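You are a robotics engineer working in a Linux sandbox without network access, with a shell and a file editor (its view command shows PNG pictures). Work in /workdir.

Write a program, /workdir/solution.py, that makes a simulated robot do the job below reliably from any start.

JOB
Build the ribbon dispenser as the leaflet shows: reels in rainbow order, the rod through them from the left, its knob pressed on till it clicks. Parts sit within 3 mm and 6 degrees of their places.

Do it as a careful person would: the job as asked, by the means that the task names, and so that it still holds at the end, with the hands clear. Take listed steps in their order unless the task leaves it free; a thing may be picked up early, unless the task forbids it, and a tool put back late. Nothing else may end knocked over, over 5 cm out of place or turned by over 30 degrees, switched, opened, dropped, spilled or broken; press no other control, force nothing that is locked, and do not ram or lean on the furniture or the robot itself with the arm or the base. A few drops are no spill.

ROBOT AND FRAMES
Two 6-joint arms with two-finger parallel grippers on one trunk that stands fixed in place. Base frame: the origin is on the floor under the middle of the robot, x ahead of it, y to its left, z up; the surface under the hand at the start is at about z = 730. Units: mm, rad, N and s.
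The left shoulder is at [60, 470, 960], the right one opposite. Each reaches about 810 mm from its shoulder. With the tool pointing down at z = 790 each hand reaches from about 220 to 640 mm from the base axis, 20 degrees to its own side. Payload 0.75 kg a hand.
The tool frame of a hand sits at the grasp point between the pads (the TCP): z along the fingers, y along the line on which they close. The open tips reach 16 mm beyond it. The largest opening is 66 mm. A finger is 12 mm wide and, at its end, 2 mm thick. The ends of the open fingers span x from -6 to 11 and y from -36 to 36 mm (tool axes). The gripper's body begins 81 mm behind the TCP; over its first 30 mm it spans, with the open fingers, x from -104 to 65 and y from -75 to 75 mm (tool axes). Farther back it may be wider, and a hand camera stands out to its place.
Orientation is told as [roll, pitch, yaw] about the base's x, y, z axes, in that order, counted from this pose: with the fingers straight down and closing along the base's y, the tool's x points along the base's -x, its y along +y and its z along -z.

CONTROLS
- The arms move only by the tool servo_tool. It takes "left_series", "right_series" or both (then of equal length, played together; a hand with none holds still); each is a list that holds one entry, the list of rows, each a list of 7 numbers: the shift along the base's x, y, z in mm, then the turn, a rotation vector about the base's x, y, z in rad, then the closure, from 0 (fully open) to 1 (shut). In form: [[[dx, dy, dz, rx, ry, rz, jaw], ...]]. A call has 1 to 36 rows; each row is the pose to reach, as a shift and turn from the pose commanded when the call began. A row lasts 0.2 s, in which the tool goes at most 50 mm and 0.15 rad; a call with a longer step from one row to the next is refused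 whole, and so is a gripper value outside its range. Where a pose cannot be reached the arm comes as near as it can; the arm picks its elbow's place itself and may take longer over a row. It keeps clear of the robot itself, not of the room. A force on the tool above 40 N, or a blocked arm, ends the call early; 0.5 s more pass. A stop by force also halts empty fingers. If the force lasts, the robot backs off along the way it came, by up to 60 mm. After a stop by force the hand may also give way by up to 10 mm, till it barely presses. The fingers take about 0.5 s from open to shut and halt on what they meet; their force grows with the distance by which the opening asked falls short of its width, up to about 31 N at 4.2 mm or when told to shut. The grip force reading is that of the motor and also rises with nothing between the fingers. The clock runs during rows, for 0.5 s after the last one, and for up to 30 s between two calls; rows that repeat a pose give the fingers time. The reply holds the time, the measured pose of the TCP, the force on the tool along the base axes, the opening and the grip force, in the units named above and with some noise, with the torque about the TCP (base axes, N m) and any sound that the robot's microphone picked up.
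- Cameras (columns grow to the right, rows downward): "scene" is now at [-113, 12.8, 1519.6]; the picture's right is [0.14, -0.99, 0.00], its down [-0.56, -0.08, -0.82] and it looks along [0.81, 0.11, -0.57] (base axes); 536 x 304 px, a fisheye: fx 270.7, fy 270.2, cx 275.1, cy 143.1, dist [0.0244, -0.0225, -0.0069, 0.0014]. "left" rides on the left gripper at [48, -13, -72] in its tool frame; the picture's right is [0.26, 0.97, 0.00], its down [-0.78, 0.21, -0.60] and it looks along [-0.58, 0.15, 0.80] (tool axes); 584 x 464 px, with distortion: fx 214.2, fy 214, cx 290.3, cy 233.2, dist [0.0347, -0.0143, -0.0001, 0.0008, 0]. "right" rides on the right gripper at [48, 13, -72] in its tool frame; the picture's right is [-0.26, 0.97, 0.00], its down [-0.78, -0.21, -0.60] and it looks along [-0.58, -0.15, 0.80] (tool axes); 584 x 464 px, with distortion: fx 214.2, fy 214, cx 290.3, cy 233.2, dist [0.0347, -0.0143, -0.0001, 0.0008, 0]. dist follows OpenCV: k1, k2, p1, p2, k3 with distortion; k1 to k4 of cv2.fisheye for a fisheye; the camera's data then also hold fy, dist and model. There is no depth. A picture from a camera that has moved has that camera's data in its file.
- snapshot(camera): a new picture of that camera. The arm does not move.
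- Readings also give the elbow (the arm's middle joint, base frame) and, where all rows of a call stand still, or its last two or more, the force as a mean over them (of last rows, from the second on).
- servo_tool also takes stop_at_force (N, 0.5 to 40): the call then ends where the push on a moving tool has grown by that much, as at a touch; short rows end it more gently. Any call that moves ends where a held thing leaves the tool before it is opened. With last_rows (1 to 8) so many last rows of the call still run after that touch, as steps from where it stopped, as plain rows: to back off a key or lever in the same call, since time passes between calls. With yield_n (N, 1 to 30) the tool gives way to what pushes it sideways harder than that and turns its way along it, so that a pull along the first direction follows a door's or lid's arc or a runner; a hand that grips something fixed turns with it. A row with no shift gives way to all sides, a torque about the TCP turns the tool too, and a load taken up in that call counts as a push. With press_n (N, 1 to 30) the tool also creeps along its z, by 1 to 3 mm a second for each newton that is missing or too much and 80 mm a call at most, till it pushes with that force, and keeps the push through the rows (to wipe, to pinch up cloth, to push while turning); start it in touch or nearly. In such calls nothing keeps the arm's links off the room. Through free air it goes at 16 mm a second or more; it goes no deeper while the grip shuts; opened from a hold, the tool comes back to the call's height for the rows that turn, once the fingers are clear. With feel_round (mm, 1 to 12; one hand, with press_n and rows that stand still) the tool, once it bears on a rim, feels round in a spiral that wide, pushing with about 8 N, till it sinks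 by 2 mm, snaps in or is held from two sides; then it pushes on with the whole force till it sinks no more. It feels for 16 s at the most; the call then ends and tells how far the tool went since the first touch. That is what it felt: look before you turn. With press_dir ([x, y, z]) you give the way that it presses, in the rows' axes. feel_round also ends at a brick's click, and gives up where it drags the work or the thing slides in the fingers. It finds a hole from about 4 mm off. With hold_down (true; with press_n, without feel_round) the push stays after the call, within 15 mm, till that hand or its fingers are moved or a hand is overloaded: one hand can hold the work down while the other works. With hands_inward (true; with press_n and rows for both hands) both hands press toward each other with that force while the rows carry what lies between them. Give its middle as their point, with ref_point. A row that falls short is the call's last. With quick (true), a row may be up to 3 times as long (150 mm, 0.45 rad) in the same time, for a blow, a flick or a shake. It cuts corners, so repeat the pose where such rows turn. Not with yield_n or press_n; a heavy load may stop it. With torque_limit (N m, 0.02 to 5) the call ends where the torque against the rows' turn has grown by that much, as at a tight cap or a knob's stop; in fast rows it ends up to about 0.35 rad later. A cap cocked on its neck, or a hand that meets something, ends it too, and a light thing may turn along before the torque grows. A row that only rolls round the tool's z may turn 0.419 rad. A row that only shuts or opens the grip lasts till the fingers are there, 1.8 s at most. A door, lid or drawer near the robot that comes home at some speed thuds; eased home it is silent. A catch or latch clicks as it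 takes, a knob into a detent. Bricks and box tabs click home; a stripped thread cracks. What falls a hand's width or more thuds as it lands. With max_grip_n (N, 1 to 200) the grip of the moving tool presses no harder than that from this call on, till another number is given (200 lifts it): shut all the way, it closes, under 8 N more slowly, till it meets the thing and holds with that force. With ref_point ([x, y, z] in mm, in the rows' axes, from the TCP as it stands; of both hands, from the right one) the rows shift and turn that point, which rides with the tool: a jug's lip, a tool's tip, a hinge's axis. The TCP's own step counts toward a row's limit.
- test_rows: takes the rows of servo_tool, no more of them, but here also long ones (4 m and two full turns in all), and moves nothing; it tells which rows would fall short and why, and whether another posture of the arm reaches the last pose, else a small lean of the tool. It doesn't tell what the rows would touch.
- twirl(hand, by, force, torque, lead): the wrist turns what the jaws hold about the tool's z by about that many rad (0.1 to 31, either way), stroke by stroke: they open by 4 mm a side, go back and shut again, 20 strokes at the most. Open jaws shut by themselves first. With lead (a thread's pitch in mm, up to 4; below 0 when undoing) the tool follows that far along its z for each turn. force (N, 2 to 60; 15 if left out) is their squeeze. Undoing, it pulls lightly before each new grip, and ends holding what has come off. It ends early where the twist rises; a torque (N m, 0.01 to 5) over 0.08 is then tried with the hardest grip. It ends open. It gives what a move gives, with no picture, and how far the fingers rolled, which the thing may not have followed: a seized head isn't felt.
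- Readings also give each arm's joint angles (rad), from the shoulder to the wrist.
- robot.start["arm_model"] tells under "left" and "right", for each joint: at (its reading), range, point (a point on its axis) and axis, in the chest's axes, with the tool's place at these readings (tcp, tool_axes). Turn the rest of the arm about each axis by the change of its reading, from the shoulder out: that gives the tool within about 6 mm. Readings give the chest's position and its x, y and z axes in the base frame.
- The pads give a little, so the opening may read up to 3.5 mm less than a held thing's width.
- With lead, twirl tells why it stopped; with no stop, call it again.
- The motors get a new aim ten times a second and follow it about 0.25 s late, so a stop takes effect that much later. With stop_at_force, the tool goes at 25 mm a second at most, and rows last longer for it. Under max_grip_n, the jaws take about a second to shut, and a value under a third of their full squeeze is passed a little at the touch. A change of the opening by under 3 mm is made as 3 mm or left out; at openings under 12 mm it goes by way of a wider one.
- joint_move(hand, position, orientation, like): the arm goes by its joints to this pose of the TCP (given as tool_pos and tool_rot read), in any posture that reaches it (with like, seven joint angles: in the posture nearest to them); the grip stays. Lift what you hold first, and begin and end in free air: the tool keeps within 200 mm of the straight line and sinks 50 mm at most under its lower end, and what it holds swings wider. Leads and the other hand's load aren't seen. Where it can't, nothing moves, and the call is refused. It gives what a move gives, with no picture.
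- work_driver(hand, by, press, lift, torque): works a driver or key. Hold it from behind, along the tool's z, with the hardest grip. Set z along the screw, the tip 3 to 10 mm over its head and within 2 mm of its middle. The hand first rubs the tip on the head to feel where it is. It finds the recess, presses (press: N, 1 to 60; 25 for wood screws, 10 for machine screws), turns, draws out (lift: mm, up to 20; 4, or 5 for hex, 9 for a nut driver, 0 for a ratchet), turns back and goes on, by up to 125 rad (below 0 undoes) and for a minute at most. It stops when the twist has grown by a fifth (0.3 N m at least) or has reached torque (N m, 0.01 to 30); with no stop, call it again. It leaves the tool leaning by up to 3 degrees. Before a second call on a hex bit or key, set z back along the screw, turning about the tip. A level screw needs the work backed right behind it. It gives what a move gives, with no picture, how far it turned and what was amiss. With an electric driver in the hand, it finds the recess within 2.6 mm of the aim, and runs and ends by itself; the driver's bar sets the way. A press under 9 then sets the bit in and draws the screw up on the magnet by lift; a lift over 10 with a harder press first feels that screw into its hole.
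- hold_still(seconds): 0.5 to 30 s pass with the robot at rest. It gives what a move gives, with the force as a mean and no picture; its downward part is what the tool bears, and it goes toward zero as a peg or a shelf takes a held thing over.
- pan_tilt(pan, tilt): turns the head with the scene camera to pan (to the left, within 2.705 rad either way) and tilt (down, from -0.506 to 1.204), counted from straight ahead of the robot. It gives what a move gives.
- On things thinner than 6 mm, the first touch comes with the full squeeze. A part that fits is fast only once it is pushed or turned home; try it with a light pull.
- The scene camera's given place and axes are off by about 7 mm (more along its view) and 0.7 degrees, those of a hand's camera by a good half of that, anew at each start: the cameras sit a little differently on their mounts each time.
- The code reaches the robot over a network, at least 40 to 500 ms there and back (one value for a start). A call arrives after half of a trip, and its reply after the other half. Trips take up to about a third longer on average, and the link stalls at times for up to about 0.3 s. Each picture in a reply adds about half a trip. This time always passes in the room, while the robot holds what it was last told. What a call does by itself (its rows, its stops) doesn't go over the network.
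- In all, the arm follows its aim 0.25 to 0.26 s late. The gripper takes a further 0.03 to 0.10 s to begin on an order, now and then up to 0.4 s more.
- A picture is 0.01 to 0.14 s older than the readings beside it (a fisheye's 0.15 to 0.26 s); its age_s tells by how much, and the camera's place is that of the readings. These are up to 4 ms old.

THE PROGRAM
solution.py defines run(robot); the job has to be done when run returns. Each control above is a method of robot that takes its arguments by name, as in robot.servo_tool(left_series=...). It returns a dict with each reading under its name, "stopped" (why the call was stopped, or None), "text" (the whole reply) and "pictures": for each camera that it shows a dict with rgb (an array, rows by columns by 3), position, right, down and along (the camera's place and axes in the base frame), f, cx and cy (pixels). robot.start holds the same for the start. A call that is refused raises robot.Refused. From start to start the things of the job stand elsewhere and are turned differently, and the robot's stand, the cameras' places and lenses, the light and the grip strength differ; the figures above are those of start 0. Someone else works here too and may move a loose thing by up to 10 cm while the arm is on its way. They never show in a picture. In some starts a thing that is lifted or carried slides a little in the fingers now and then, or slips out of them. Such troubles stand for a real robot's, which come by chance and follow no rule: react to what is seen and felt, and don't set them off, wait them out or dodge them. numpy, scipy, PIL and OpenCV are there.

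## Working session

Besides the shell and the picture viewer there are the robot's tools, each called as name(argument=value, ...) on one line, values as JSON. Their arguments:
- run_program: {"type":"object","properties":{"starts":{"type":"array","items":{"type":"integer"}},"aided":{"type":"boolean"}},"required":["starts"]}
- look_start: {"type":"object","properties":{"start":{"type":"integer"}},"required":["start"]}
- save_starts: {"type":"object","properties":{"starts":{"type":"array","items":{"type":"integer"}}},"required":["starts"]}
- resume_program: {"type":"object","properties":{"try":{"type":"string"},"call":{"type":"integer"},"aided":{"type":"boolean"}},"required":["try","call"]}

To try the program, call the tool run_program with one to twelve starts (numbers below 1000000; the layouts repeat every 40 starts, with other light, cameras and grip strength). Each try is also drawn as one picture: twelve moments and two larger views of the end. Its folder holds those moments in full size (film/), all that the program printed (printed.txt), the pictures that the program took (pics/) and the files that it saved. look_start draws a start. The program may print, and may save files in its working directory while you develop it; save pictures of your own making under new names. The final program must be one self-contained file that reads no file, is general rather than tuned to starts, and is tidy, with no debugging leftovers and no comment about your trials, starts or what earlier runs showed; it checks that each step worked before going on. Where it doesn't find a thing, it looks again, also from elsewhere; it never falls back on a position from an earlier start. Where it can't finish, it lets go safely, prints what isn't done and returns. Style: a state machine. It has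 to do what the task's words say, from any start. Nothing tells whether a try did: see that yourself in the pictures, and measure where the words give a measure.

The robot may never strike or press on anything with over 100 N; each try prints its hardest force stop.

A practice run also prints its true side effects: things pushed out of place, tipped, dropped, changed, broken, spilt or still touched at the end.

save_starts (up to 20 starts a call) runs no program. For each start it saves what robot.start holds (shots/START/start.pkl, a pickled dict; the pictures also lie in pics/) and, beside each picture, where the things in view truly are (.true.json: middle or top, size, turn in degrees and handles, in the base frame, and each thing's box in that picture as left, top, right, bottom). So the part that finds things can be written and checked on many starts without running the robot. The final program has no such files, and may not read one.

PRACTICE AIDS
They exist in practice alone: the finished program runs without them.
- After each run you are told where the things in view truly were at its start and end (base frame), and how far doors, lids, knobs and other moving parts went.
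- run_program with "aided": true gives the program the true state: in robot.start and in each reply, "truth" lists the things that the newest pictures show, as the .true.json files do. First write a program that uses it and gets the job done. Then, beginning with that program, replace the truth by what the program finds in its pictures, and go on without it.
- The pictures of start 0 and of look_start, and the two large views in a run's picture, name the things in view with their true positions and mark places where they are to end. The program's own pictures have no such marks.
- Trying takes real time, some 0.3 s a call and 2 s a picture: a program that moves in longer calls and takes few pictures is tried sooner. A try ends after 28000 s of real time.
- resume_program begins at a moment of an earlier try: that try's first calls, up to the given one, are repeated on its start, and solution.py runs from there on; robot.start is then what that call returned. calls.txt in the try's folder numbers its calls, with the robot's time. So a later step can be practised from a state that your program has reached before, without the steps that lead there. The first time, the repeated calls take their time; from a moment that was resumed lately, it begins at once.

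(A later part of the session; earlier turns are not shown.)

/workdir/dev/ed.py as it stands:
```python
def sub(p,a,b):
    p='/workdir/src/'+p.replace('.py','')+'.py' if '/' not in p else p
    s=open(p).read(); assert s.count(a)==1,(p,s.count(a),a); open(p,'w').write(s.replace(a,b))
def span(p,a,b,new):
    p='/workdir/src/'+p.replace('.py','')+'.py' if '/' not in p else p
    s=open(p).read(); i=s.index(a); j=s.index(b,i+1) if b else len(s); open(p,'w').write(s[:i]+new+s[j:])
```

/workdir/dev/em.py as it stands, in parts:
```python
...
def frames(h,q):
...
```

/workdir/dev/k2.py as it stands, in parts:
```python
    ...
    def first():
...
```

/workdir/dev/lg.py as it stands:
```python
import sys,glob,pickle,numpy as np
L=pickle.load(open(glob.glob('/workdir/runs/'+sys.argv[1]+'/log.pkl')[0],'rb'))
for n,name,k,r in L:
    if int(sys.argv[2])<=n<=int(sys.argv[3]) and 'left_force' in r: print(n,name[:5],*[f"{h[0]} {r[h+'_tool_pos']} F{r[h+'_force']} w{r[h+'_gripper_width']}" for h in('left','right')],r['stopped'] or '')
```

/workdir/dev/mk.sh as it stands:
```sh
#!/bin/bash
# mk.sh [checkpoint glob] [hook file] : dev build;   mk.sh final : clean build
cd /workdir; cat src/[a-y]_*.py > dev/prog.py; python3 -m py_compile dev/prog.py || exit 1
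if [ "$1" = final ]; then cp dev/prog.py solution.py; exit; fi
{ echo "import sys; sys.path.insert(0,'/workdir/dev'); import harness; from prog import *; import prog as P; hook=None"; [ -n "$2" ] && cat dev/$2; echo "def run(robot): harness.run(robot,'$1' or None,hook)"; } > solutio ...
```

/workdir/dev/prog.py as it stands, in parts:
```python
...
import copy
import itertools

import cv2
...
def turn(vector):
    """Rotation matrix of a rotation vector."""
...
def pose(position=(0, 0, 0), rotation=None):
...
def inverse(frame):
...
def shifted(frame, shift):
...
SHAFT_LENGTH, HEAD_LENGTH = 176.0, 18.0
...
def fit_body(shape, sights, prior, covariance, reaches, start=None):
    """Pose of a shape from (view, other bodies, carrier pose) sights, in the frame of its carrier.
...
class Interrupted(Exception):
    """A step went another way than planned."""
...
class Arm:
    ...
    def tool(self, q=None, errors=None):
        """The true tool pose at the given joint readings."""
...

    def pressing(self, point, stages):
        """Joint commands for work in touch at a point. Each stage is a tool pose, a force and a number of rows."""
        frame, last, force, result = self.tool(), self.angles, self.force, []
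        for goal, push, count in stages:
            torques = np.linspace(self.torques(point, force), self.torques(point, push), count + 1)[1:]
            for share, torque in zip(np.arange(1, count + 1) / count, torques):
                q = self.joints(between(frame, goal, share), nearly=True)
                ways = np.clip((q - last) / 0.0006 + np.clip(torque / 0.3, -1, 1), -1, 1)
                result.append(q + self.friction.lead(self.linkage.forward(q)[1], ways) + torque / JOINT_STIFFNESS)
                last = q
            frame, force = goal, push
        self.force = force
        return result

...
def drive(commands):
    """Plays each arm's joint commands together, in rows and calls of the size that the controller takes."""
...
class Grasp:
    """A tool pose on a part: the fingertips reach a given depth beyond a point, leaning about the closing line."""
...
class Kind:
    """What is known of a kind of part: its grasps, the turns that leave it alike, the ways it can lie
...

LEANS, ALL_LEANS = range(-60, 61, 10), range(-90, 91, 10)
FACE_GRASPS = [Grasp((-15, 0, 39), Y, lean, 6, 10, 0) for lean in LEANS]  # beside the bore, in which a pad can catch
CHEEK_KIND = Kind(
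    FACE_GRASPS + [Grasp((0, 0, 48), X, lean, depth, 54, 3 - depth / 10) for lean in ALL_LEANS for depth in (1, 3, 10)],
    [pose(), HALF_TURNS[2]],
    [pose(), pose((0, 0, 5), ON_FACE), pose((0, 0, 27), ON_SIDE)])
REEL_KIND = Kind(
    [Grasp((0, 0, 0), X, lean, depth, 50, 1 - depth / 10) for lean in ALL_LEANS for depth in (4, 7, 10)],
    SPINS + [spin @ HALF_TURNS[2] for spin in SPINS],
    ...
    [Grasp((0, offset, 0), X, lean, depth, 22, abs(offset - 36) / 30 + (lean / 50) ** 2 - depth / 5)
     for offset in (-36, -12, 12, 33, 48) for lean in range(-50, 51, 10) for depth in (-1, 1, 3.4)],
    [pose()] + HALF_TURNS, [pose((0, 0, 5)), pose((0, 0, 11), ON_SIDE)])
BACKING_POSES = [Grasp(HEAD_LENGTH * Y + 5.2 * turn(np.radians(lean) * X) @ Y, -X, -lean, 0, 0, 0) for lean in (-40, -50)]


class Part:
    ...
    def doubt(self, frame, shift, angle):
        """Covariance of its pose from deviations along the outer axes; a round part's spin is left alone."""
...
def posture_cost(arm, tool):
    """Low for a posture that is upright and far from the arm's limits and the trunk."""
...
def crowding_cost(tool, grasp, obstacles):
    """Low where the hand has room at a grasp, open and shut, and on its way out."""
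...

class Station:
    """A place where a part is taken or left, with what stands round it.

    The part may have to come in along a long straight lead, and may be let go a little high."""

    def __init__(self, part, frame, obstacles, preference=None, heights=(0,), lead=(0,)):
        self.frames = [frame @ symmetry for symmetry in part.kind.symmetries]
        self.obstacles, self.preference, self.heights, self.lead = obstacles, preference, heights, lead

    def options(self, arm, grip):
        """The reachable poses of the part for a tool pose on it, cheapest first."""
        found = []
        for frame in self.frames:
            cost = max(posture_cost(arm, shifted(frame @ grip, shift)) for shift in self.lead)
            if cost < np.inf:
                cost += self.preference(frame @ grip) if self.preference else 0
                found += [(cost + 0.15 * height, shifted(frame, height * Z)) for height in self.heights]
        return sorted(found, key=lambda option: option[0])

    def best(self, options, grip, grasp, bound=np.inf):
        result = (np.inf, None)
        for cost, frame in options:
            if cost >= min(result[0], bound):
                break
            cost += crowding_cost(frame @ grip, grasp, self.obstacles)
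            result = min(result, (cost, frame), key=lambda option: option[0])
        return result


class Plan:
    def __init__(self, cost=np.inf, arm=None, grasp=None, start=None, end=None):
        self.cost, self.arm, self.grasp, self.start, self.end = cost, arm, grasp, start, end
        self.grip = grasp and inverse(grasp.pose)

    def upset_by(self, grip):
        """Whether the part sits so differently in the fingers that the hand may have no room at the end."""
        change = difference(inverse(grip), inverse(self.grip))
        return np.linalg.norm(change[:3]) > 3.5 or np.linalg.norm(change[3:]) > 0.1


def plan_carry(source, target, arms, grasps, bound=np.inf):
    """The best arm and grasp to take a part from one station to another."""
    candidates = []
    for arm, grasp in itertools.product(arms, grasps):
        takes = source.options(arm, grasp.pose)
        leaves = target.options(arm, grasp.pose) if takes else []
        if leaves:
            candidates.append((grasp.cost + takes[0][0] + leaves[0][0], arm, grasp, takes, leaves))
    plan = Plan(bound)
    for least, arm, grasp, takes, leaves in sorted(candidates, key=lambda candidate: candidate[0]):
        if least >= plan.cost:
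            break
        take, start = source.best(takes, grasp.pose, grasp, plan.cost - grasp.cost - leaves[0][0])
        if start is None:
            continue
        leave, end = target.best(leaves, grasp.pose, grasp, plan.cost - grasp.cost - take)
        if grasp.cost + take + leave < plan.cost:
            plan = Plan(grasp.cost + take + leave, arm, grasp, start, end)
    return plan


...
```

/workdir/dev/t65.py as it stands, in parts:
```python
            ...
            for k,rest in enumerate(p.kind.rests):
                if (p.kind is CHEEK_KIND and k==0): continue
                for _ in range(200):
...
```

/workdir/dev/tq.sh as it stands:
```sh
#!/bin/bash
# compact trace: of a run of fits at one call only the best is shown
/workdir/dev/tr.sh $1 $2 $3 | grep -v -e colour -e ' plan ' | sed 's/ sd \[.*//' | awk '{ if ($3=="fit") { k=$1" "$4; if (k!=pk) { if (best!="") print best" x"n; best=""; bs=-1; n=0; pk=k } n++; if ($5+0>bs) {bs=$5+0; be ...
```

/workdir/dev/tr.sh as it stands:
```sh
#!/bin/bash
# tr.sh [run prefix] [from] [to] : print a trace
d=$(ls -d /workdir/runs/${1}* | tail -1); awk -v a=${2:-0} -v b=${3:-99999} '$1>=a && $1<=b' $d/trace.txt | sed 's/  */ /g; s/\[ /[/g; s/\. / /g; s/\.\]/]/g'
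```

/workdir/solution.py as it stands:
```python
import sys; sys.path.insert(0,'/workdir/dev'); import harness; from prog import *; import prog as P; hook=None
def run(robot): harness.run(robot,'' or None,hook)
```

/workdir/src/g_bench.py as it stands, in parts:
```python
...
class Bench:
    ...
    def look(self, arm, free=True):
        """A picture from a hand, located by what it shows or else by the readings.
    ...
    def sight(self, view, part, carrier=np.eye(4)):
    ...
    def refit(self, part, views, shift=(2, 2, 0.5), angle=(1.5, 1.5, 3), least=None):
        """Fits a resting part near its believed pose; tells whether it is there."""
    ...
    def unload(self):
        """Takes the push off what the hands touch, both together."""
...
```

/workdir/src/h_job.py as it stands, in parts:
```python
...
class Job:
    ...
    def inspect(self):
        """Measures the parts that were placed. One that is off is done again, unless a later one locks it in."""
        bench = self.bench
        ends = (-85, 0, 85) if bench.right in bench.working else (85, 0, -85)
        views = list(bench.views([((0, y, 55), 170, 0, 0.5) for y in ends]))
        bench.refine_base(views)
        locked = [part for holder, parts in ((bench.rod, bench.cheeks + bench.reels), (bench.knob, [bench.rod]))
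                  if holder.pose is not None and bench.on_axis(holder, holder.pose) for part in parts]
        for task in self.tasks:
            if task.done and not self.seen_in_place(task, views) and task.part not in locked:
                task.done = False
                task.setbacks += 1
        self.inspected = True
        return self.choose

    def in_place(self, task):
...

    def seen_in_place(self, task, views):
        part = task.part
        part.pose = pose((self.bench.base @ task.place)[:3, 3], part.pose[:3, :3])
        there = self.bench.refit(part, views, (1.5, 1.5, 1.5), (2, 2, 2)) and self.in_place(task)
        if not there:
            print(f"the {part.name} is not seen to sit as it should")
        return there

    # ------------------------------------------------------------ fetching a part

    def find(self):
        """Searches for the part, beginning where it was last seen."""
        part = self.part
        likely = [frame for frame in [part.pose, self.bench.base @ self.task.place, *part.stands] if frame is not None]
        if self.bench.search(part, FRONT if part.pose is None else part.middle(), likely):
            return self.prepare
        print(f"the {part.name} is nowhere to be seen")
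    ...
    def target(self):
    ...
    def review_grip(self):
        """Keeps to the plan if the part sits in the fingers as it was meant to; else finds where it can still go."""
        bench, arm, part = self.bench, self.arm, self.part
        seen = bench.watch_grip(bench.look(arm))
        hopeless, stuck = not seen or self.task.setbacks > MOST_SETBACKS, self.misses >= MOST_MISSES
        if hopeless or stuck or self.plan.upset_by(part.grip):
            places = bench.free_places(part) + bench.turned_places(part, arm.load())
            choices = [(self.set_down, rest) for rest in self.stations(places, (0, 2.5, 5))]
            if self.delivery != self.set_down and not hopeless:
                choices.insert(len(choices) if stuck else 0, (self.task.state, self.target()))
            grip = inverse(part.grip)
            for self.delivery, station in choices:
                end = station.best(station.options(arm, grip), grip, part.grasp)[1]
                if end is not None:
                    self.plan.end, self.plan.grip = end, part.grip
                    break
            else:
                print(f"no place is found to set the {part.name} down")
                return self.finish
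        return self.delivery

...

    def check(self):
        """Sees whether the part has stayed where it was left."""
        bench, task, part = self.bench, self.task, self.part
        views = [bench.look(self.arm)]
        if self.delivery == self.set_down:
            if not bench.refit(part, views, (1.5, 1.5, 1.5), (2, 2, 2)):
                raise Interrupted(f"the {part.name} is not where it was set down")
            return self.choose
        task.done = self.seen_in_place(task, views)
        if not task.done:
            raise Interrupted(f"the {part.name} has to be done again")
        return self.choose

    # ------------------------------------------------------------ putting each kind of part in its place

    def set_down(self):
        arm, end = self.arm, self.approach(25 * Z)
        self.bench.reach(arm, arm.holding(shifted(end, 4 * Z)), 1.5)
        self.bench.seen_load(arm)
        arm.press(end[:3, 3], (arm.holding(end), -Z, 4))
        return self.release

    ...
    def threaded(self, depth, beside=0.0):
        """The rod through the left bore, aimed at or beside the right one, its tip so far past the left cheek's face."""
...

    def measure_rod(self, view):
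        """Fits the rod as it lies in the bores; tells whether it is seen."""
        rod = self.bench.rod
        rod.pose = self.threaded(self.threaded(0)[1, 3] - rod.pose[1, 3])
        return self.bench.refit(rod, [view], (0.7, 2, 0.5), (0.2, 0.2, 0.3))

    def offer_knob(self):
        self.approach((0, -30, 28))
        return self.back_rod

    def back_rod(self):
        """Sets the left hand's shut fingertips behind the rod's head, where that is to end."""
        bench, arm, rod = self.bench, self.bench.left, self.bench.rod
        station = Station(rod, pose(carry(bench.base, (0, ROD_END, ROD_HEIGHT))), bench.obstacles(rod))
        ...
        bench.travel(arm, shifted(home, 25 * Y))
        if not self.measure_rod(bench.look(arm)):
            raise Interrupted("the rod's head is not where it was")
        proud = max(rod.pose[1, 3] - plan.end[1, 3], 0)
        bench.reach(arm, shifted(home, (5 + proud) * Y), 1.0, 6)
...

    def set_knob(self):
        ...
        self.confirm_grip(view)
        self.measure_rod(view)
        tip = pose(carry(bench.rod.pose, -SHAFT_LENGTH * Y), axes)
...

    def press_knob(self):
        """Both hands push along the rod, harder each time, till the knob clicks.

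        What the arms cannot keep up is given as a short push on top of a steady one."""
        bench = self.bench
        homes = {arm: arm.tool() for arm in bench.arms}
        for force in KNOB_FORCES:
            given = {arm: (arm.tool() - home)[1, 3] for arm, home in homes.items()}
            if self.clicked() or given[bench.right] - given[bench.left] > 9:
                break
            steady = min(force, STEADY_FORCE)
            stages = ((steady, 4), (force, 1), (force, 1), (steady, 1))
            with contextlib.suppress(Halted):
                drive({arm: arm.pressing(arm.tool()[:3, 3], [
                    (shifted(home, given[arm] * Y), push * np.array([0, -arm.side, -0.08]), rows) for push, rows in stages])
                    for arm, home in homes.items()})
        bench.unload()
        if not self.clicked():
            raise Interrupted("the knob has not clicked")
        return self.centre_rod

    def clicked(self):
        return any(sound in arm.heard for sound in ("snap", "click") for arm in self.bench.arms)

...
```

```bash
cd /workdir; rm -rf src_040; cp -r src src_040; cd dev; cat > u.py <<'EOF'
from ed import *
sub('h_job','''            if task.done and not self.seen_in_place(task, views) and task.part not in locked:
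                task.done = False
''','''            if task.done and not self.seen_in_place(task, views) and task.part not in locked:
                print(f"the {task.part.name} is not seen to sit as it should")
                task.done = False
''')
span('h_job','    def seen_in_place(','    # ------------------------------------------------------------ fetching','''    def seen_in_place(self, task, views):
        """Whether a part is seen at its place. For the knob, which shows little against the cheek, its click will do."""
        part = task.part
        part.pose = pose((self.bench.base @ task.place)[:3, 3], part.pose[:3, :3])
        seen = self.bench.refit(part, views, (1.5, 1.5, 1.5), (2, 2, 2))
        return (seen or part is self.bench.knob) and self.in_place(task)

''')
span('h_job','    def check(self):','    # ------------------------------------------------------------ putting','''    def check(self):
        """Sees whether the part has stayed where it was left; a doubt about a placed one is settled by an inspection."""
        bench, task, part = self.bench, self.task, self.part
        views = [bench.look(self.arm)]
        if self.delivery == self.set_down:
            if not bench.refit(part, views, (1.5, 1.5, 1.5), (2, 2, 2)):
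                raise Interrupted(f"the {part.name} is not where it was set down")
            return self.choose
        task.done = True
        return self.choose if self.seen_in_place(task, views) else self.inspect

''')
span('h_job','    def measure_rod(','    def offer_knob','''    def measure_rod(self, views, shifts):
        """Fits the rod as it lies in the bores, from starts that are shifted along them."""
        rod = self.bench.rod
        sights = [self.bench.sight(view, rod) for view in views]
        starts = [self.threaded(self.threaded(0)[1, 3] - rod.pose[1, 3] - shift) for shift in shifts]
        fits = [fit_body(ROD, sights, start, rod.doubt(start, (0.7, 2, 0.5), (0.2, 0.2, 0.3)), (7, 4, 2)) for start in starts]
        frame, _, _, share = max(fits, key=lambda fit: fit[2])
        rod.pose = frame if share > POOR_SHARE else starts[0]

''')
sub('h_job','''        if not self.measure_rod(bench.look(arm)):
            raise Interrupted("the rod's head is not where it was")
''','''        self.measure_rod([bench.look(each) for each in bench.arms], (0, 3, -3, 6, 10, 15))
''')
sub('h_job','self.measure_rod(view)','self.measure_rod([view], (0,))')
sub('e_arm','''    def pressing(self, point, stages):
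        """Joint commands for work in touch at a point. Each stage is a tool pose, a force and a number of rows."""
''','''    def pressing(self, point, stages, eager=True):
        """Joint commands for work in touch at a point. Each stage is a tool pose, a force and a number of rows.

        An eager hand overcomes its friction to go the way it pushes; any other leaves the friction to hold it."""
''')
sub('e_arm','/ 0.0006 + np.clip(torque / 0.3, -1, 1), -1, 1)','/ 0.0006 + eager * np.clip(torque / 0.3, -1, 1), -1, 1)')
span('h_job','    def press_knob(','    def clicked(','''    def press_knob(self):
        """The right hand pushes along the rod against the left one, harder each time, till the knob clicks.

        What the arms cannot keep up is given as a short push on top of a steady one."""
        bench = self.bench
        homes = {arm: arm.tool() for arm in bench.arms}
        for force in KNOB_FORCES:
            given = {arm: (arm.tool() - home)[1, 3] for arm, home in homes.items()}
            if self.clicked() or given[bench.right] - given[bench.left] > 9:
                break
            steady, commands = min(force, STEADY_FORCE), {}
            for arm, home in homes.items():
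                stages = [(shifted(home, given[arm] * Y), push * np.array([0, -arm.side, -0.08]), rows)
                          for push, rows in ((steady, 4), (force, 1), (force, 1), (steady, 1))]
                commands[arm] = arm.pressing(arm.tool()[:3, 3], stages, eager=arm is bench.right)
            with contextlib.suppress(Halted):
                drive(commands)
        bench.unload()
        if not self.clicked():
            raise Interrupted("the knob has not clicked")
        return self.centre_rod

''')
EOF
PYTHONPATH=. python3 u.py; cat t51.py; export OMP_NUM_THREADS=1 OPENBLAS_NUM_THREADS=1; python3 t51.py 040 | cut -c1-260
```

```text
import glob,re,sys,numpy as np
for d in sorted(sum((glob.glob('/workdir/runs/'+a+'*') for a in sys.argv[1:]),[])):
    try: T=open(d+'/trace.txt').read().split('\n')
    except Exception: continue
    on=False; o=''
    for l in T:
        w=l.split()
        if len(w)<3: continue
        if w[2]=='STATE':
            if on: o+=' => '+w[3][:7]+' |'
            on=w[3]=='press_knob'; first=None
        elif on and w[2]=='force':
            a=[float(x) for x in re.findall(r'-?\d+\.?\d*',l.split('[array',1)[1])]
            if first is None: first=a
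            o+=' L%.0f,%.0f,%.0f R%.0f'%(a[0]-first[0],a[1]-first[1],a[2]-first[2],a[4]-first[4]) if a is not first else ' 1st'
            o+=';'
        elif on and w[2]=='SOUND': o+=' SNAP'
        elif on and w[2]=='STOPPED': o+=' STOP-'+w[7][1]
    if o: print(d.split('/')[-1],o)
040_start37  1st; L-0,-0,1 R0; SNAP L-1,-0,-1 R1; => centre_ |
040_start40  1st; L-1,-1,1 R-0; L1,-2,2 R0; L3,-3,5 R-0; L1,-4,3 R1; STOP-l SNAP => centre_ |
040_start41  1st; L-1,0,-0 R0; L-0,0,-0 R1; SNAP L0,-0,2 R1; => centre_ |
040_start42  1st; L-1,-14,15 R8; => recover | 1st; L-0,0,-0 R0; L-1,-0,-1 R0; SNAP L-2,-2,0 R-0; => centre_ |
040_start43  1st; L1,-0,0 R-0; L-1,-1,0 R1; SNAP L2,-2,2 R1; => centre_ |
040_start44  1st; L-1,-1,0 R0; L1,-2,1 R-0; L1,-2,0 R-0; SNAP L1,-2,1 R1; => centre_ |
040_start45  1st; L0,1,-0 R-0; L0,1,-0 R0; L0,1,-0 R1; L-0,1,-0 R2; STOP-r STOP-r SNAP => centre_ |
040_start46  1st; L-0,-0,0 R0; SNAP L0,-1,1 R0; => centre_ |
040_start47  1st; SNAP L-0,-1,0 R1; => centre_ |
040_start51  1st; L-0,0,-0 R0; SNAP L1,-0,0 R1; => centre_ |
040_start55  1st; L0,-0,1 R-0; SNAP L-0,-1,1 R1; => centre_ |
```

```bash
cd /workdir/dev; ./tq.sh 040_start42 344 366 | cut -c1-200; python3 lg.py 040_start42 359 365 | cut -c1-250
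```

```text
904 cam 1.24 0/1 [-0.2 -0.7 0.5 -0 -0.2 0 ] s1 0.4s
904 fit BASE 107 0.73 [0.1 -0 0 -0 -0.1 0 ] x1
904 fit KNOB 25 0.72 [0 0 -0 -0 0.1 0 ] x8
904 STATE back_rod knob
918 move l 55 at [-0.3 140.1 57.4] err [1.7 -1.9 6.7 -0.8 -0.4 0.1] F [0 0 3]
918 cam 1.17 0/1 [-0.8 -0 -0.7 0 -0.1 -0 ] s1 0.1s
918 fit ROD 17 0.38 [-0.2 1.1 -0.1 0 -0 0 ] x1
920 move l 5 at [-0.5 125 50 ] err [1.5 1.8 -0.7 -0.5 -0.1 0.4] F [-5 5 2]
921 move l 1 at [-1 124.5 50.1] err [1 1.2 -0.7 -0.1 0.4 0.1] F [-3 2 0]
922 move l 1 at [-1.2 124.6 49 ] err [0.9 1.3 -1.8 0.1 0.2 0.2] F [4 -5 -4]
922 cam 1.14 0/1 [-0.5 -0.1 -0.2 0 -0.1 0 ] s0 0.1s
925 move l 4 at [-2.1 117.4 49.3] err [-0.1 0.4 -1.4 -0.1 0.2 0 ] F [-5 4 1]
926 move l 1 at [-1.3 117.2 50.5] err [0.7 0.2 -0.2 0 0.1 0.1] F [6 -4 -3]
927 move l 1 at [-2.5 118.5 47.9] err [-0.5 1.5 -2.9 0 0 0 ] F [6 -5 -4]
927 STATE set_knob knob
929 move r 7 at [-1.5 -126.8 52.6] err [-0.2 -0.9 -0.4 0.1 0.1 0.1] F [-3 -1 3]
929 cam 1.23 0/1 [-0.2 -0.2 0.1 -0 -0.1 -0 ] s0 0.1s
929 fit KNOB 27 0.78 [0 -0 -0 -0 0.1 0.1] x8
929 fit ROD 15 0.48 [-0 -0.6 -0 0 -0 -0 ] x1
932 move r 4 at [-1.5 -115.7 51.9] err [-0.5 -0.7 -1.1 0.1 -0.1 0.3] F [-3 -1 2]
932 aim short 0.7 beside 1.3 trim [0.3 0 0.7 -0 0 -0.2]
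933 move r 4 at [-1.3 -115.3 51.6] err [-0.5 -0.3 -2.1 -0.1 0.2 -0.3] F [-3 -1 1]
933 aim short 0.3 beside 1.4 trim [0.4 0 1.5 0 -0.1 0.1]
935 move r 4 at [-0.2 -114.9 54.7] err [0.4 0.1 0.1 -0 -0.1 -0 ] F [1 1 1]
935 aim short -0.1 beside 1.9 trim [-0.1 0 0.5 0 0 0.1]
937 move r 4 at [-0.7 -114.7 52.7] err [0.5 0.3 -0.8 -0.1 -0 -0.3] F [-4 0 1]
937 aim short -0.3 beside 0.5 trim [-0.4 0 0.7 0.1 0 0.2]
939 move r 4 at [-2 -103.8 53.5] err [-0.6 -0.3 -0.2 -0.1 0.4 -0.2] F [-4 -2 1]
939 aim short 0.3 beside 1.1 trim [0.2 0 0.4 0.1 -0.2 0.2]
939 STATE press_knob knob
941 force 6.0 [array([-0.1, 116.8, 51.2]), array([-2.3, -103 , 53.6])]
943 force 11.0 [array([-1.5, 102.4, 65.9]), array([-4.4, -95.5, 55.5])]
945 PRINT the knob has not clicked
945 STATE recover knob
949 move l 8 at [-8 130.5 94.4] err [0.1 1.7 -2.6 0.1 0.2 -0.1] F [6 -5 -3]
949 STATE withdraw knob
359 servo l [493.1, -34.7, 776.1] F[6.1, -4.9, -2.9] w0.0 r [506.2, -268.2, 795.3] F[0.8, 0.6, 0.9] w20.5 
360 servo l [493.1, -34.7, 776.1] F[5.9, -6.3, -2.7] w0.0 r [505.8, -267.4, 794.4] F[-3.5, -0.5, 1.0] w20.5 
361 servo l [493.1, -34.7, 776.1] F[6.2, -4.8, -2.7] w0.0 r [503.6, -257.0, 794.3] F[-4.2, -1.6, 1.1] w20.5 
362 servo l [494.8, -37.3, 780.1] F[-2.1, 7.3, -1.4] w0.0 r [503.6, -256.2, 794.8] F[0.7, -5.5, -0.1] w20.5 
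363 servo l [493.9, -51.3, 794.0] F[6.8, -1.8, 1.2] w0.0 r [501.6, -248.6, 796.2] F[0.3, -6.6, 1.7] w20.5 
364 servo l [496.3, -52.3, 797.2] F[2.6, -1.7, -0.3] w0.0 r [501.9, -248.3, 796.4] F[2.1, -0.9, -0.7] w20.5 
365 servo l [496.2, -52.0, 796.8] F[-2.8, 2.7, 1.2] w0.0 r [502.0, -248.3, 796.5] F[1.7, -0.3, -1.1] w20.5 
```

```bash
cd /workdir/dev; cat > u.py <<'EOF'
from ed import *
sub('f_parts','''BACKING_POSES = [Grasp(HEAD_LENGTH * Y + 5.2 * turn(np.radians(lean) * X) @ Y, -X, -lean, 0, 0, 0) for lean in (-40, -50)]
''','''BACKING_POSES = [Grasp((0, HEAD_LENGTH, -1.5) + 5.2 * turn(np.radians(-lean) * X) @ Y, -X, lean, 0, 0, 0)
                 for lean in (40, 50)]  # a corner of the shut fingertips just under the middle of the rod's head
''')
EOF
PYTHONPATH=. python3 u.py; ./mk.sh final; cd ..; wc solution.py
```

```text
  2136  13177 107122 solution.py
```

run_program(starts=[48])

```text
start 48: the program ran to its end; ended at 960 s after 360 calls; force stops 0; side effects: none; picture: runs/041_start48/film.png
truly, at the start (base frame, mm): end cheek middle [575.0, 360.0, 777.0], turned -90.0 degrees; end cheek middle [575.0, 280.0, 777.0], turned -90.0 degrees; red satin reel middle [575.0, -190.0, 763.0], turned 8.0 degrees; orange satin reel middle [475.0, -250.0, 763.0], turned 10.0 degrees; yellow satin reel middle [475.0, -130.0, 763.0], turned 14.0 degrees; green satin reel middle [575.0, -130.0, 763.0], turned 10.0 degrees; blue satin reel middle [475.0, -190.0, 763.0], turned 11.0 degrees; purple satin reel middle [575.0, -250.0, 763.0], turned 7.0 degrees; reel rod middle [404.0, 317.0, 753.0], turned 0.0 degrees; tie rail middle [365.0, 50.0, 741.0], turned -92.0 degrees; rod knob middle [371.0, -190.0, 747.0], turned 180.0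 degrees; ribbon project board middle [470.0, 70.0, 741.0], turned -90.0 degrees; dispenser base middle [500.0, 50.0, 752.0], turned -90.0 degrees; dispenser leaflet middle [810.0, 132.0, 863.0], turned -76.0 degrees
truly, at the end (base frame, mm): end cheek middle [500.0, 126.0, 781.0], turned -90.0 degrees; end cheek middle [499.0, -27.0, 781.0], turned -90.0 degrees; red satin reel middle [499.0, 106.0, 779.0], turned 0.0 degrees; orange satin reel middle [499.0, 83.0, 779.0], turned 0.0 degrees; yellow satin reel middle [499.0, 60.0, 779.0], turned 0.0 degrees; green satin reel middle [499.0, 39.0, 779.0], turned 0.0 degrees; blue satin reel middle [499.0, 16.0, 779.0], turned 180.0 degrees; purple satin reel middle [499.0, -7.0, 779.0], turned 0.0 degrees; reel rod middle [499.0, 55.0, 778.0], turned 0.0 degrees; tie rail middle [500.0, 49.0, 819.0], turned -90.0 degrees; rod knob middle [499.0, -42.0, 778.0], turned 0.0 degrees; folded yellow t-shirt middle [505.0, -454.0, 761.0], turned -89.0 degrees; folded yellow t-shirt middle [515.0, -450.0, 740.0], turned -91.0 degrees
the red reel has not gone into its pocket
the dispenser is built
```

View /workdir/runs/041_start48/film.png

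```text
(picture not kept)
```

```bash
cd /workdir; cp solution.py solution_041.py; ls runs/041_start48; cat runs/041_start48/printed.txt; head -30 runs/041_start48/calls.txt
```

```text
calls.txt
film
film.png
pics
printed.txt
solution.py
the red reel has not gone into its pocket
the dispenser is built
1 1.2 s joint_move
2 6.8 s servo_tool
3 7.5 s joint_move
4 10.5 s servo_tool
5 10.5 s snapshot
6 16.0 s servo_tool
7 16.1 s snapshot
8 23.6 s servo_tool
9 23.6 s snapshot
10 30.7 s servo_tool
11 30.7 s snapshot
12 34.8 s servo_tool
13 34.8 s snapshot
14 42.8 s servo_tool
15 43.6 s servo_tool
16 43.6 s snapshot
17 51.6 s servo_tool
18 53.4 s servo_tool
19 59.8 s servo_tool
20 59.8 s snapshot
21 65.3 s servo_tool
22 65.3 s snapshot
23 73.1 s servo_tool
24 73.2 s snapshot
25 80.0 s servo_tool
26 80.1 s snapshot
27 84.0 s servo_tool
28 84.1 s snapshot
29 92.2 s servo_tool
30 92.9 s servo_tool
```

```bash
cd /workdir/dev; cat lib.py; export OMP_NUM_THREADS=1 OPENBLAS_NUM_THREADS=1; (timeout 200 python3 t65.py 1 60 r > o0.txt 2>&1 &) ; timeout 200 python3 t65.py 1 60 k > o1.txt 2>&1; sleep 5; cat o0.txt o1.txt
```

```text
import glob, pickle, json, time, sys, os
for _f in sorted(glob.glob('/workdir/src/[a-y]_*.py')): exec(compile(open(_f).read(),_f,'exec'))
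np.set_printoptions(precision=2,suppress=True,linewidth=170)
def pics(run):
    L=pickle.load(open(glob.glob(f'/workdir/runs/{run}*/log.pkl')[0],'rb')); out=[]; last=None
    for n,k,r in L:
        if 'left_tool_pos' in r: last=r
        for c,p in (r.get('pictures') or {}).items(): out.append((c,p,last,r))
    return out
def show(name,im): cv2.imwrite(f'/workdir/v/{name}.png',np.clip(im,0,255).astype(np.uint8)[:,:,::-1])
def tile(ims,cols):
    H=max(i.shape[0] for i in ims)+3; W=max(i.shape[1] for i in ims)+3
    o=np.zeros(((len(ims)+cols-1)//cols*H,cols*W,3),np.uint8)
    for k,i in enumerate(ims): o[k//cols*H:k//cols*H+i.shape[0],k%cols*W:k%cols*W+i.shape[1]]=i
    return o
def overlay(view,sets,box=None,s=2,g=0.7,flip=True):
    im=(255*(view.rgb/255)**g).astype(np.uint8); H,W=im.shape[:2]
    if flip: im=im[::-1,::-1]
    x0,y0,x1,y1=box or (0,0,W,H)
    im=cv2.copyMakeBorder(np.ascontiguousarray(im),400,400,400,400,0)
    im=cv2.resize(im[400+y0:400+y1,400+x0:400+x1],None,fx=s,fy=s,interpolation=cv2.INTER_CUBIC)
    for t in sets:
        if not len(t.points): continue
        gap,w=t.match(view,t.points,1.0); px=view.pixels(view.project(t.points)[0])
        if flip: px=[W-1,H-1]-px
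        for p,gp,ww in zip((px-[x0,y0]+.5)*s-.5,gap,w):
            c=(0,255,0) if abs(gp)<.5 and ww>.03 else (255,255,0) if abs(gp)<1.2 and ww>.01 else (255,0,0)
            cv2.circle(im,(int(p[0]*8),int(p[1]*8)),8,c,-1,cv2.LINE_AA,3)
    return im
def around(view,point,r):
    p=[583,463]-view.pixels(view.project(np.array([point],float))[0])[0]; x,y=int(p[0]),int(p[1]); return (x-r,y-r,x+r,y+r)
def kit(rail=None):
    b=[(BOARD,pose()),(BASE,pose())]+[(CHEEK,pose((x,y,0))) for x,y in CHEEK_STANDS]+[(ROD,pose(ROD_STAND)),(KNOB,pose(KNOB_STAND))]
    b+=[(REELS[c],pose((x,y,27))) for c,(x,y) in zip(['yellow','blue','orange','green','red','purple'],REEL_STANDS)]
    if rail is not None: b.append((RAIL,pose((rail[0],rail[1],5),turn([0,0,np.radians(rail[2]+90)]))))
    return b
NC={'left':np.array([[0.256,-0.7758,-0.5767,48.15],[0.9667,0.2055,0.1527,-13.05],[0,-0.5965,0.8026,-72.12],[0,0,0,1]]),
'right':np.array([[-0.256,-0.7758,-0.5767,48.86],[0.9667,-0.2055,-0.1527,12.43],[0,-0.5965,0.8026,-72.22],[0,0,0,1]])}
for _h in NC: _u,_s,_v=np.linalg.svd(NC[_h][:3,:3]); NC[_h][:3,:3]=_u@_v
def fingers(tool,w): return [(FINGERS[s],tool@pose((0,s*w/2,0))) for s in SIGNS]
def truth(s):
    T={}
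    for f in glob.glob(f'/workdir/shots/{s}/pics/*.true.json'):
        for t in json.load(open(f))['things']: T[(t['name'],tuple(t['centre']))]=t
    return list(T.values())
def origin(s): return np.array([t['centre'] for t in truth(s) if t['name']=='ribbon project board'][0])+[30,-20,-5]
class Fake:
    def __init__(s,n): s.start=pickle.load(open(f'/workdir/shots/{n}/start.pkl','rb'))
    def snapshot(s,camera): return s.start
('reel', 0) [2, 0, 1, 67]
('reel', 1) [2, 0, 0, 1]
('knob', 0) [2, 0, 2, 15]
('knob', 1) [2, 0, 1, 23]
('knob', 2) [2, 0, 2, 30]
```

```bash
cd /workdir/dev; grep -l "slipped out" ../runs/*/trace.txt; grep -n -B12 "slipped out" ../runs/040_start49/trace.txt | grep -v "fit\|colour" | cut -c1-160; grep -n -B12 "slipped out" ../runs/035_start19/trace.txt | grep -v "fit\|colour" | cut -c1-160; grep -c "has slid" ../runs/0{34,35,37,40}*/trace.txt | grep -v ":0"; cat lg.py
```

```text
../runs/034_start18/trace.txt:2
../runs/034_start20/trace.txt:2
../runs/034_start34/trace.txt:1
../runs/035_start13/trace.txt:1
../runs/035_start20/trace.txt:1
../runs/037_start24/trace.txt:1
../runs/037_start26/trace.txt:1
../runs/037_start29/trace.txt:1
import sys,glob,pickle,numpy as np
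L=pickle.load(open(glob.glob('/workdir/runs/'+sys.argv[1]+'/log.pkl')[0],'rb'))
for n,name,k,r in L:
    if int(sys.argv[2])<=n<=int(sys.argv[3]) and 'left_force' in r: print(n,name[:5],*[f"{h[0]} {r[h+'_tool_pos']} F{r[h+'_force']} w{r[h+'_gripper_width']}" for h in('left','right')],r['stopped'] or '')
```

```bash
cd /workdir/dev; cat ../runs/040_start49/printed.txt | sort | uniq -c; cat ../runs/035_start19/printed.txt; grep -n "PRINT\|STOPPED\|SOUND" ../runs/040_start49/trace.txt ../runs/035_start19/trace.txt | head -20 | cut -c1-300; grep -l "leaves the tool\|left the tool\|slipp" ../runs/*/printed.txt
```

```text
     10 no grasp is found for the cheek
      1 not done: cheek, red reel, orange reel, yellow reel, green reel, blue reel, purple reel, rod, knob, tie rail
      1 stopped in row 13 (left hand): the held thing left the tool; the commanded pose is now the measured one
stopped in row 6 (right hand): the held thing left the tool; the commanded pose is now the measured one
the rail has not gone onto both pegs
the dispenser is built
../runs/040_start49/trace.txt:254: 85  253 STOPPED stopped in row 13 (left hand): the held thing left the tool; the commanded pose is now the measured one
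../runs/040_start49/trace.txt:255: 85  253 PRINT stopped in row 13 (left hand): the held thing left the tool; the commanded pose is now the measured one
../runs/040_start49/trace.txt:427:101  299 PRINT no grasp is found for the cheek
../runs/040_start49/trace.txt:525:108  326 PRINT no grasp is found for the cheek
../runs/040_start49/trace.txt:623:115  354 PRINT no grasp is found for the cheek
../runs/040_start49/trace.txt:724:122  381 PRINT no grasp is found for the cheek
../runs/040_start49/trace.txt:822:129  407 PRINT no grasp is found for the cheek
../runs/040_start49/trace.txt:921:136  434 PRINT no grasp is found for the cheek
../runs/040_start49/trace.txt:1020:143  462 PRINT no grasp is found for the cheek
../runs/040_start49/trace.txt:1118:150  490 PRINT no grasp is found for the cheek
../runs/040_start49/trace.txt:1216:157  517 PRINT no grasp is found for the cheek
../runs/040_start49/trace.txt:1316:164  544 PRINT no grasp is found for the cheek
../runs/040_start49/trace.txt:1322:167  563 PRINT not done: cheek, red reel, orange reel, yellow reel, green reel, blue reel, purple reel, rod, knob, tie rail
../runs/035_start19/trace.txt:834:292  690 SOUND ['heard: snap']
../runs/035_start19/trace.txt:917:328  784 STOPPED stopped in row 6 (right hand): the held thing left the tool; the commanded pose is now the measured one
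../runs/035_start19/trace.txt:918:328  784 PRINT stopped in row 6 (right hand): the held thing left the tool; the commanded pose is now the measured one
../runs/035_start19/trace.txt:1023:364  859 PRINT the rail has not gone onto both pegs
../runs/035_start19/trace.txt:1129:395  931 PRINT the dispenser is built
../runs/035_start19/printed.txt
../runs/040_start49/printed.txt
```

```bash
cd /workdir/dev; cat > u.py <<'EOF'
from ed import *
sub('a_geometry','import itertools\n','import functools\nimport itertools\n')
span('f_parts','class Station:','class Plan:','''class Station:
    """A place where a part is taken or left, with what stands round it.

    The part may have to come in along a long straight lead, and may be let go a little high."""

    def __init__(self, part, frame, obstacles, preference=None, heights=(0,), lead=(0,)):
        self.frames = [frame @ symmetry for symmetry in part.kind.symmetries]
        self.obstacles, self.preference, self.heights, self.lead = obstacles, preference, heights, lead
        self.options, self.crowding = functools.cache(self.options), functools.cache(self.crowding)

    def options(self, arm, grasp):
        """The ways round and the heights of the part in which an arm reaches a grasp on it, cheapest first."""
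        found = []
        for way, frame in enumerate(self.frames):
            tool = frame @ grasp.pose
            cost = max(posture_cost(arm, shifted(tool, shift)) for shift in self.lead)
            if cost < np.inf:
                cost += self.preference(tool) if self.preference else 0
                found += [(cost + 0.15 * height, way, height) for height in self.heights]
        return sorted(found)

    def crowding(self, grasp, way, height):
        return crowding_cost(shifted(self.frames[way], height * Z) @ grasp.pose, grasp, self.obstacles)

    def best(self, arm, grasp, bound=np.inf):
        """The cheapest pose of the part for an arm and a grasp, and its cost."""
        frame = None
        for cost, way, height in self.options(arm, grasp):
            if cost >= bound:
                break
            cost += self.crowding(grasp, way, height)
            if cost < bound:
                frame, bound = shifted(self.frames[way], height * Z), cost
        return frame, bound


''')
span('f_parts','def plan_carry(',None,'''def plan_carry(source, target, arms, grasps, bound=np.inf):
    """The best arm and grasp to take a part from one station to another."""
    candidates = [(grasp.cost + source.options(arm, grasp)[0][0] + target.options(arm, grasp)[0][0], arm, grasp)
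                  for arm, grasp in itertools.product(arms, grasps) if source.options(arm, grasp) and target.options(arm, grasp)]
    plan = Plan(bound)
    for least, arm, grasp in sorted(candidates, key=lambda candidate: candidate[0]):
        if least >= plan.cost:
            break
        start, take = source.best(arm, grasp, plan.cost - grasp.cost - target.options(arm, grasp)[0][0])
        if start is not None:
            end, leave = target.best(arm, grasp, plan.cost - grasp.cost - take)
            if end is not None:
                plan = Plan(grasp.cost + take + leave, arm, grasp, start, end)
    return plan
''')
sub('h_job','''            grip = inverse(part.grip)
            for self.delivery, station in choices:
                end = station.best(station.options(arm, grip), grip, part.grasp)[1]
''','''            grasp = copy.copy(part.grasp)
            grasp.pose = inverse(part.grip)
            for self.delivery, station in choices:
                end, _ = station.best(arm, grasp)
''')
sub('f_parts','''LEANS, ALL_LEANS = range(-60, 61, 10), range(-90, 91, 10)
FACE_GRASPS = [Grasp((-15, 0, 39), Y, lean, 6, 10, 0) for lean in LEANS]  # beside the bore, in which a pad can catch
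CHEEK_KIND = Kind(
    FACE_GRASPS + [Grasp((0, 0, 48), X, lean, depth, 54, 3 - depth / 10) for lean in ALL_LEANS for depth in (1, 3, 10)],
''','''def leans(most):
    return range(-most, most + 1, 10)


FACE_GRASPS = [Grasp((-15, 0, 39), Y, lean, 6, 10, 0) for lean in leans(60)]  # beside the bore, in which a pad can catch
EDGE_GRASPS = [Grasp((0, 0, height), X, lean, depth, 54, 3 - depth / 10 + abs(height - 48) / 20)
               for height in (32, 48, 60) for lean in leans(140) for depth in (-1, 1, 3, 10)]
CHEEK_KIND = Kind(
    FACE_GRASPS + EDGE_GRASPS,
''')
sub('f_parts','for lean in ALL_LEANS for depth in (4, 7, 10)','for lean in leans(90) for depth in (4, 7, 10)')
sub('f_parts','for lean in range(-50, 51, 10) for depth in (-1, 1, 3.4)','for lean in leans(50) for depth in (-1, 1, 3.4)')
EOF
PYTHONPATH=. python3 u.py; export OMP_NUM_THREADS=1 OPENBLAS_NUM_THREADS=1; sed -i 's/if (p.kind is CHEEK_KIND and k==0): continue/if (p.kind is CHEEK_KIND and k!=1) or (p.kind is RAIL_KIND and k): continue/' t65.py; (timeout 560 python3 t65.py 1 400 c > o0.txt 2>&1 &) ; timeout 560 python3 t65.py 1 400 r > o1.txt 2>&1; sleep 15; cat o0.txt o1.txt
```

```text
FAIL 38 [ 550 -100] cheek 1 [ 83. 145.   5.] up 0 yaw 290 first
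FAIL 20 [ 550 -100] cheek 1 [ 40. 158.   5.] up 0 yaw 134 first
FAIL 38 [ 550 -100] cheek 1 [ 82. 116.   5.] up 0 yaw 1 first
FAIL 39 [ 550 -150] cheek 1 [ 43. 145.   5.] up 0 yaw 14 first
FAIL 21 [500 -50] cheek 1 [ 55. 132.   5.] up 0 yaw 256 first
FAIL 34 [450  50] cheek 1 [ 21. 218.   5.] up 0 yaw 191 first
FAIL 28 [500   0] cheek 1 [ 84. 135.   5.] up 0 yaw 133 first
FAIL 38 [ 550 -100] cheek 1 [ 34. 124.  14.] up 9 yaw 267 first
FAIL 30 [ 550 -100] cheek 1 [ 51. 172.   5.] up 0 yaw 123 first
FAIL 9 [550   0] cheek 1 [ -16. -101.   22.] up 17 yaw 69 first
FAIL 20 [ 550 -100] cheek 1 [ 93. 240.  16.] up 11 yaw 133 first
FAIL 7 [500 -50] cheek 1 [ 59. 138.  14.] up 9 yaw 310 first
FAIL 30 [ 550 -100] cheek 1 [ 19. 141.   5.] up 0 yaw 320 first
FAIL 20 [ 550 -100] cheek 1 [ 84. 115.   5.] up 0 yaw 355 first
FAIL 29 [450   0] cheek 1 [143. 310.   5.] up 0 yaw 43 first
FAIL 33 [ 550 -100] cheek 1 [53. 98. 22.] up 17 yaw 48 first
FAIL 19 [500 -50] cheek 1 [81. 77.  5.] up 0 yaw 164 first
FAIL 31 [500 -50] cheek 1 [105. 147.   5.] up 0 yaw 136 first
FAIL 33 [ 550 -100] cheek 1 [ 30. 218.  16.] up 11 yaw 51 first
FAIL 39 [ 550 -150] cheek 1 [ 91. 196.  16.] up 11 yaw 280 first
FAIL 30 [ 550 -100] cheek 1 [ 44. 146.   5.] up 0 yaw 288 first
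FAIL 10 [550 -50] cheek 1 [ 15. 139.   5.] up 0 yaw 314 first
FAIL 39 [ 550 -150] cheek 1 [ 69. 135.   5.] up 0 yaw 29 first
FAIL 9 [550   0] cheek 1 [ 65. 170.   5.] up 0 yaw 343 first
FAIL 2 [ 500 -150] cheek 1 [ 80. 265.  16.] up 11 yaw 150 first
FAIL 30 [ 550 -100] cheek 1 [ 85. 202.  16.] up 11 yaw 122 first
FAIL 32 [ 450 -100] cheek 1 [ 27. 102.  22.] up 17 yaw 74 first
FAIL 31 [500 -50] cheek 1 [ 66. 163.   5.] up 0 yaw 133 first
FAIL 9 [550   0] cheek 1 [ 85. 205.  16.] up 11 yaw 3 first
FAIL 33 [ 550 -100] cheek 1 [119. 354.   5.] up 0 yaw 312 first
FAIL 38 [ 550 -100] cheek 1 [  2. 143.   5.] up 0 yaw 105 first
FAIL 39 [ 550 -150] cheek 1 [ 41. 127.  14.] up 9 yaw 61 first
FAIL 4 [ 400 -100] cheek 1 [ 24. 127.  14.] up 9 yaw 270 first
FAIL 6 [ 550 -100] cheek 1 [ 27. 238.  16.] up 11 yaw 312 first
FAIL 7 [500 -50] cheek 1 [ 96. 208.  16.] up 11 yaw 136 first
('heek', 1) [274, 35, 239, 4]
FAIL 21 [500 -50] reel 0 [  19. -139.    9.] up 0 yaw 110 first
FAIL 0 [500 -50] reel 0 [103. -58.   9.] up 0 yaw 112 first
('reel', 0) [12, 2, 1, 115]
('reel', 1) [12, 0, 0, 13]
```

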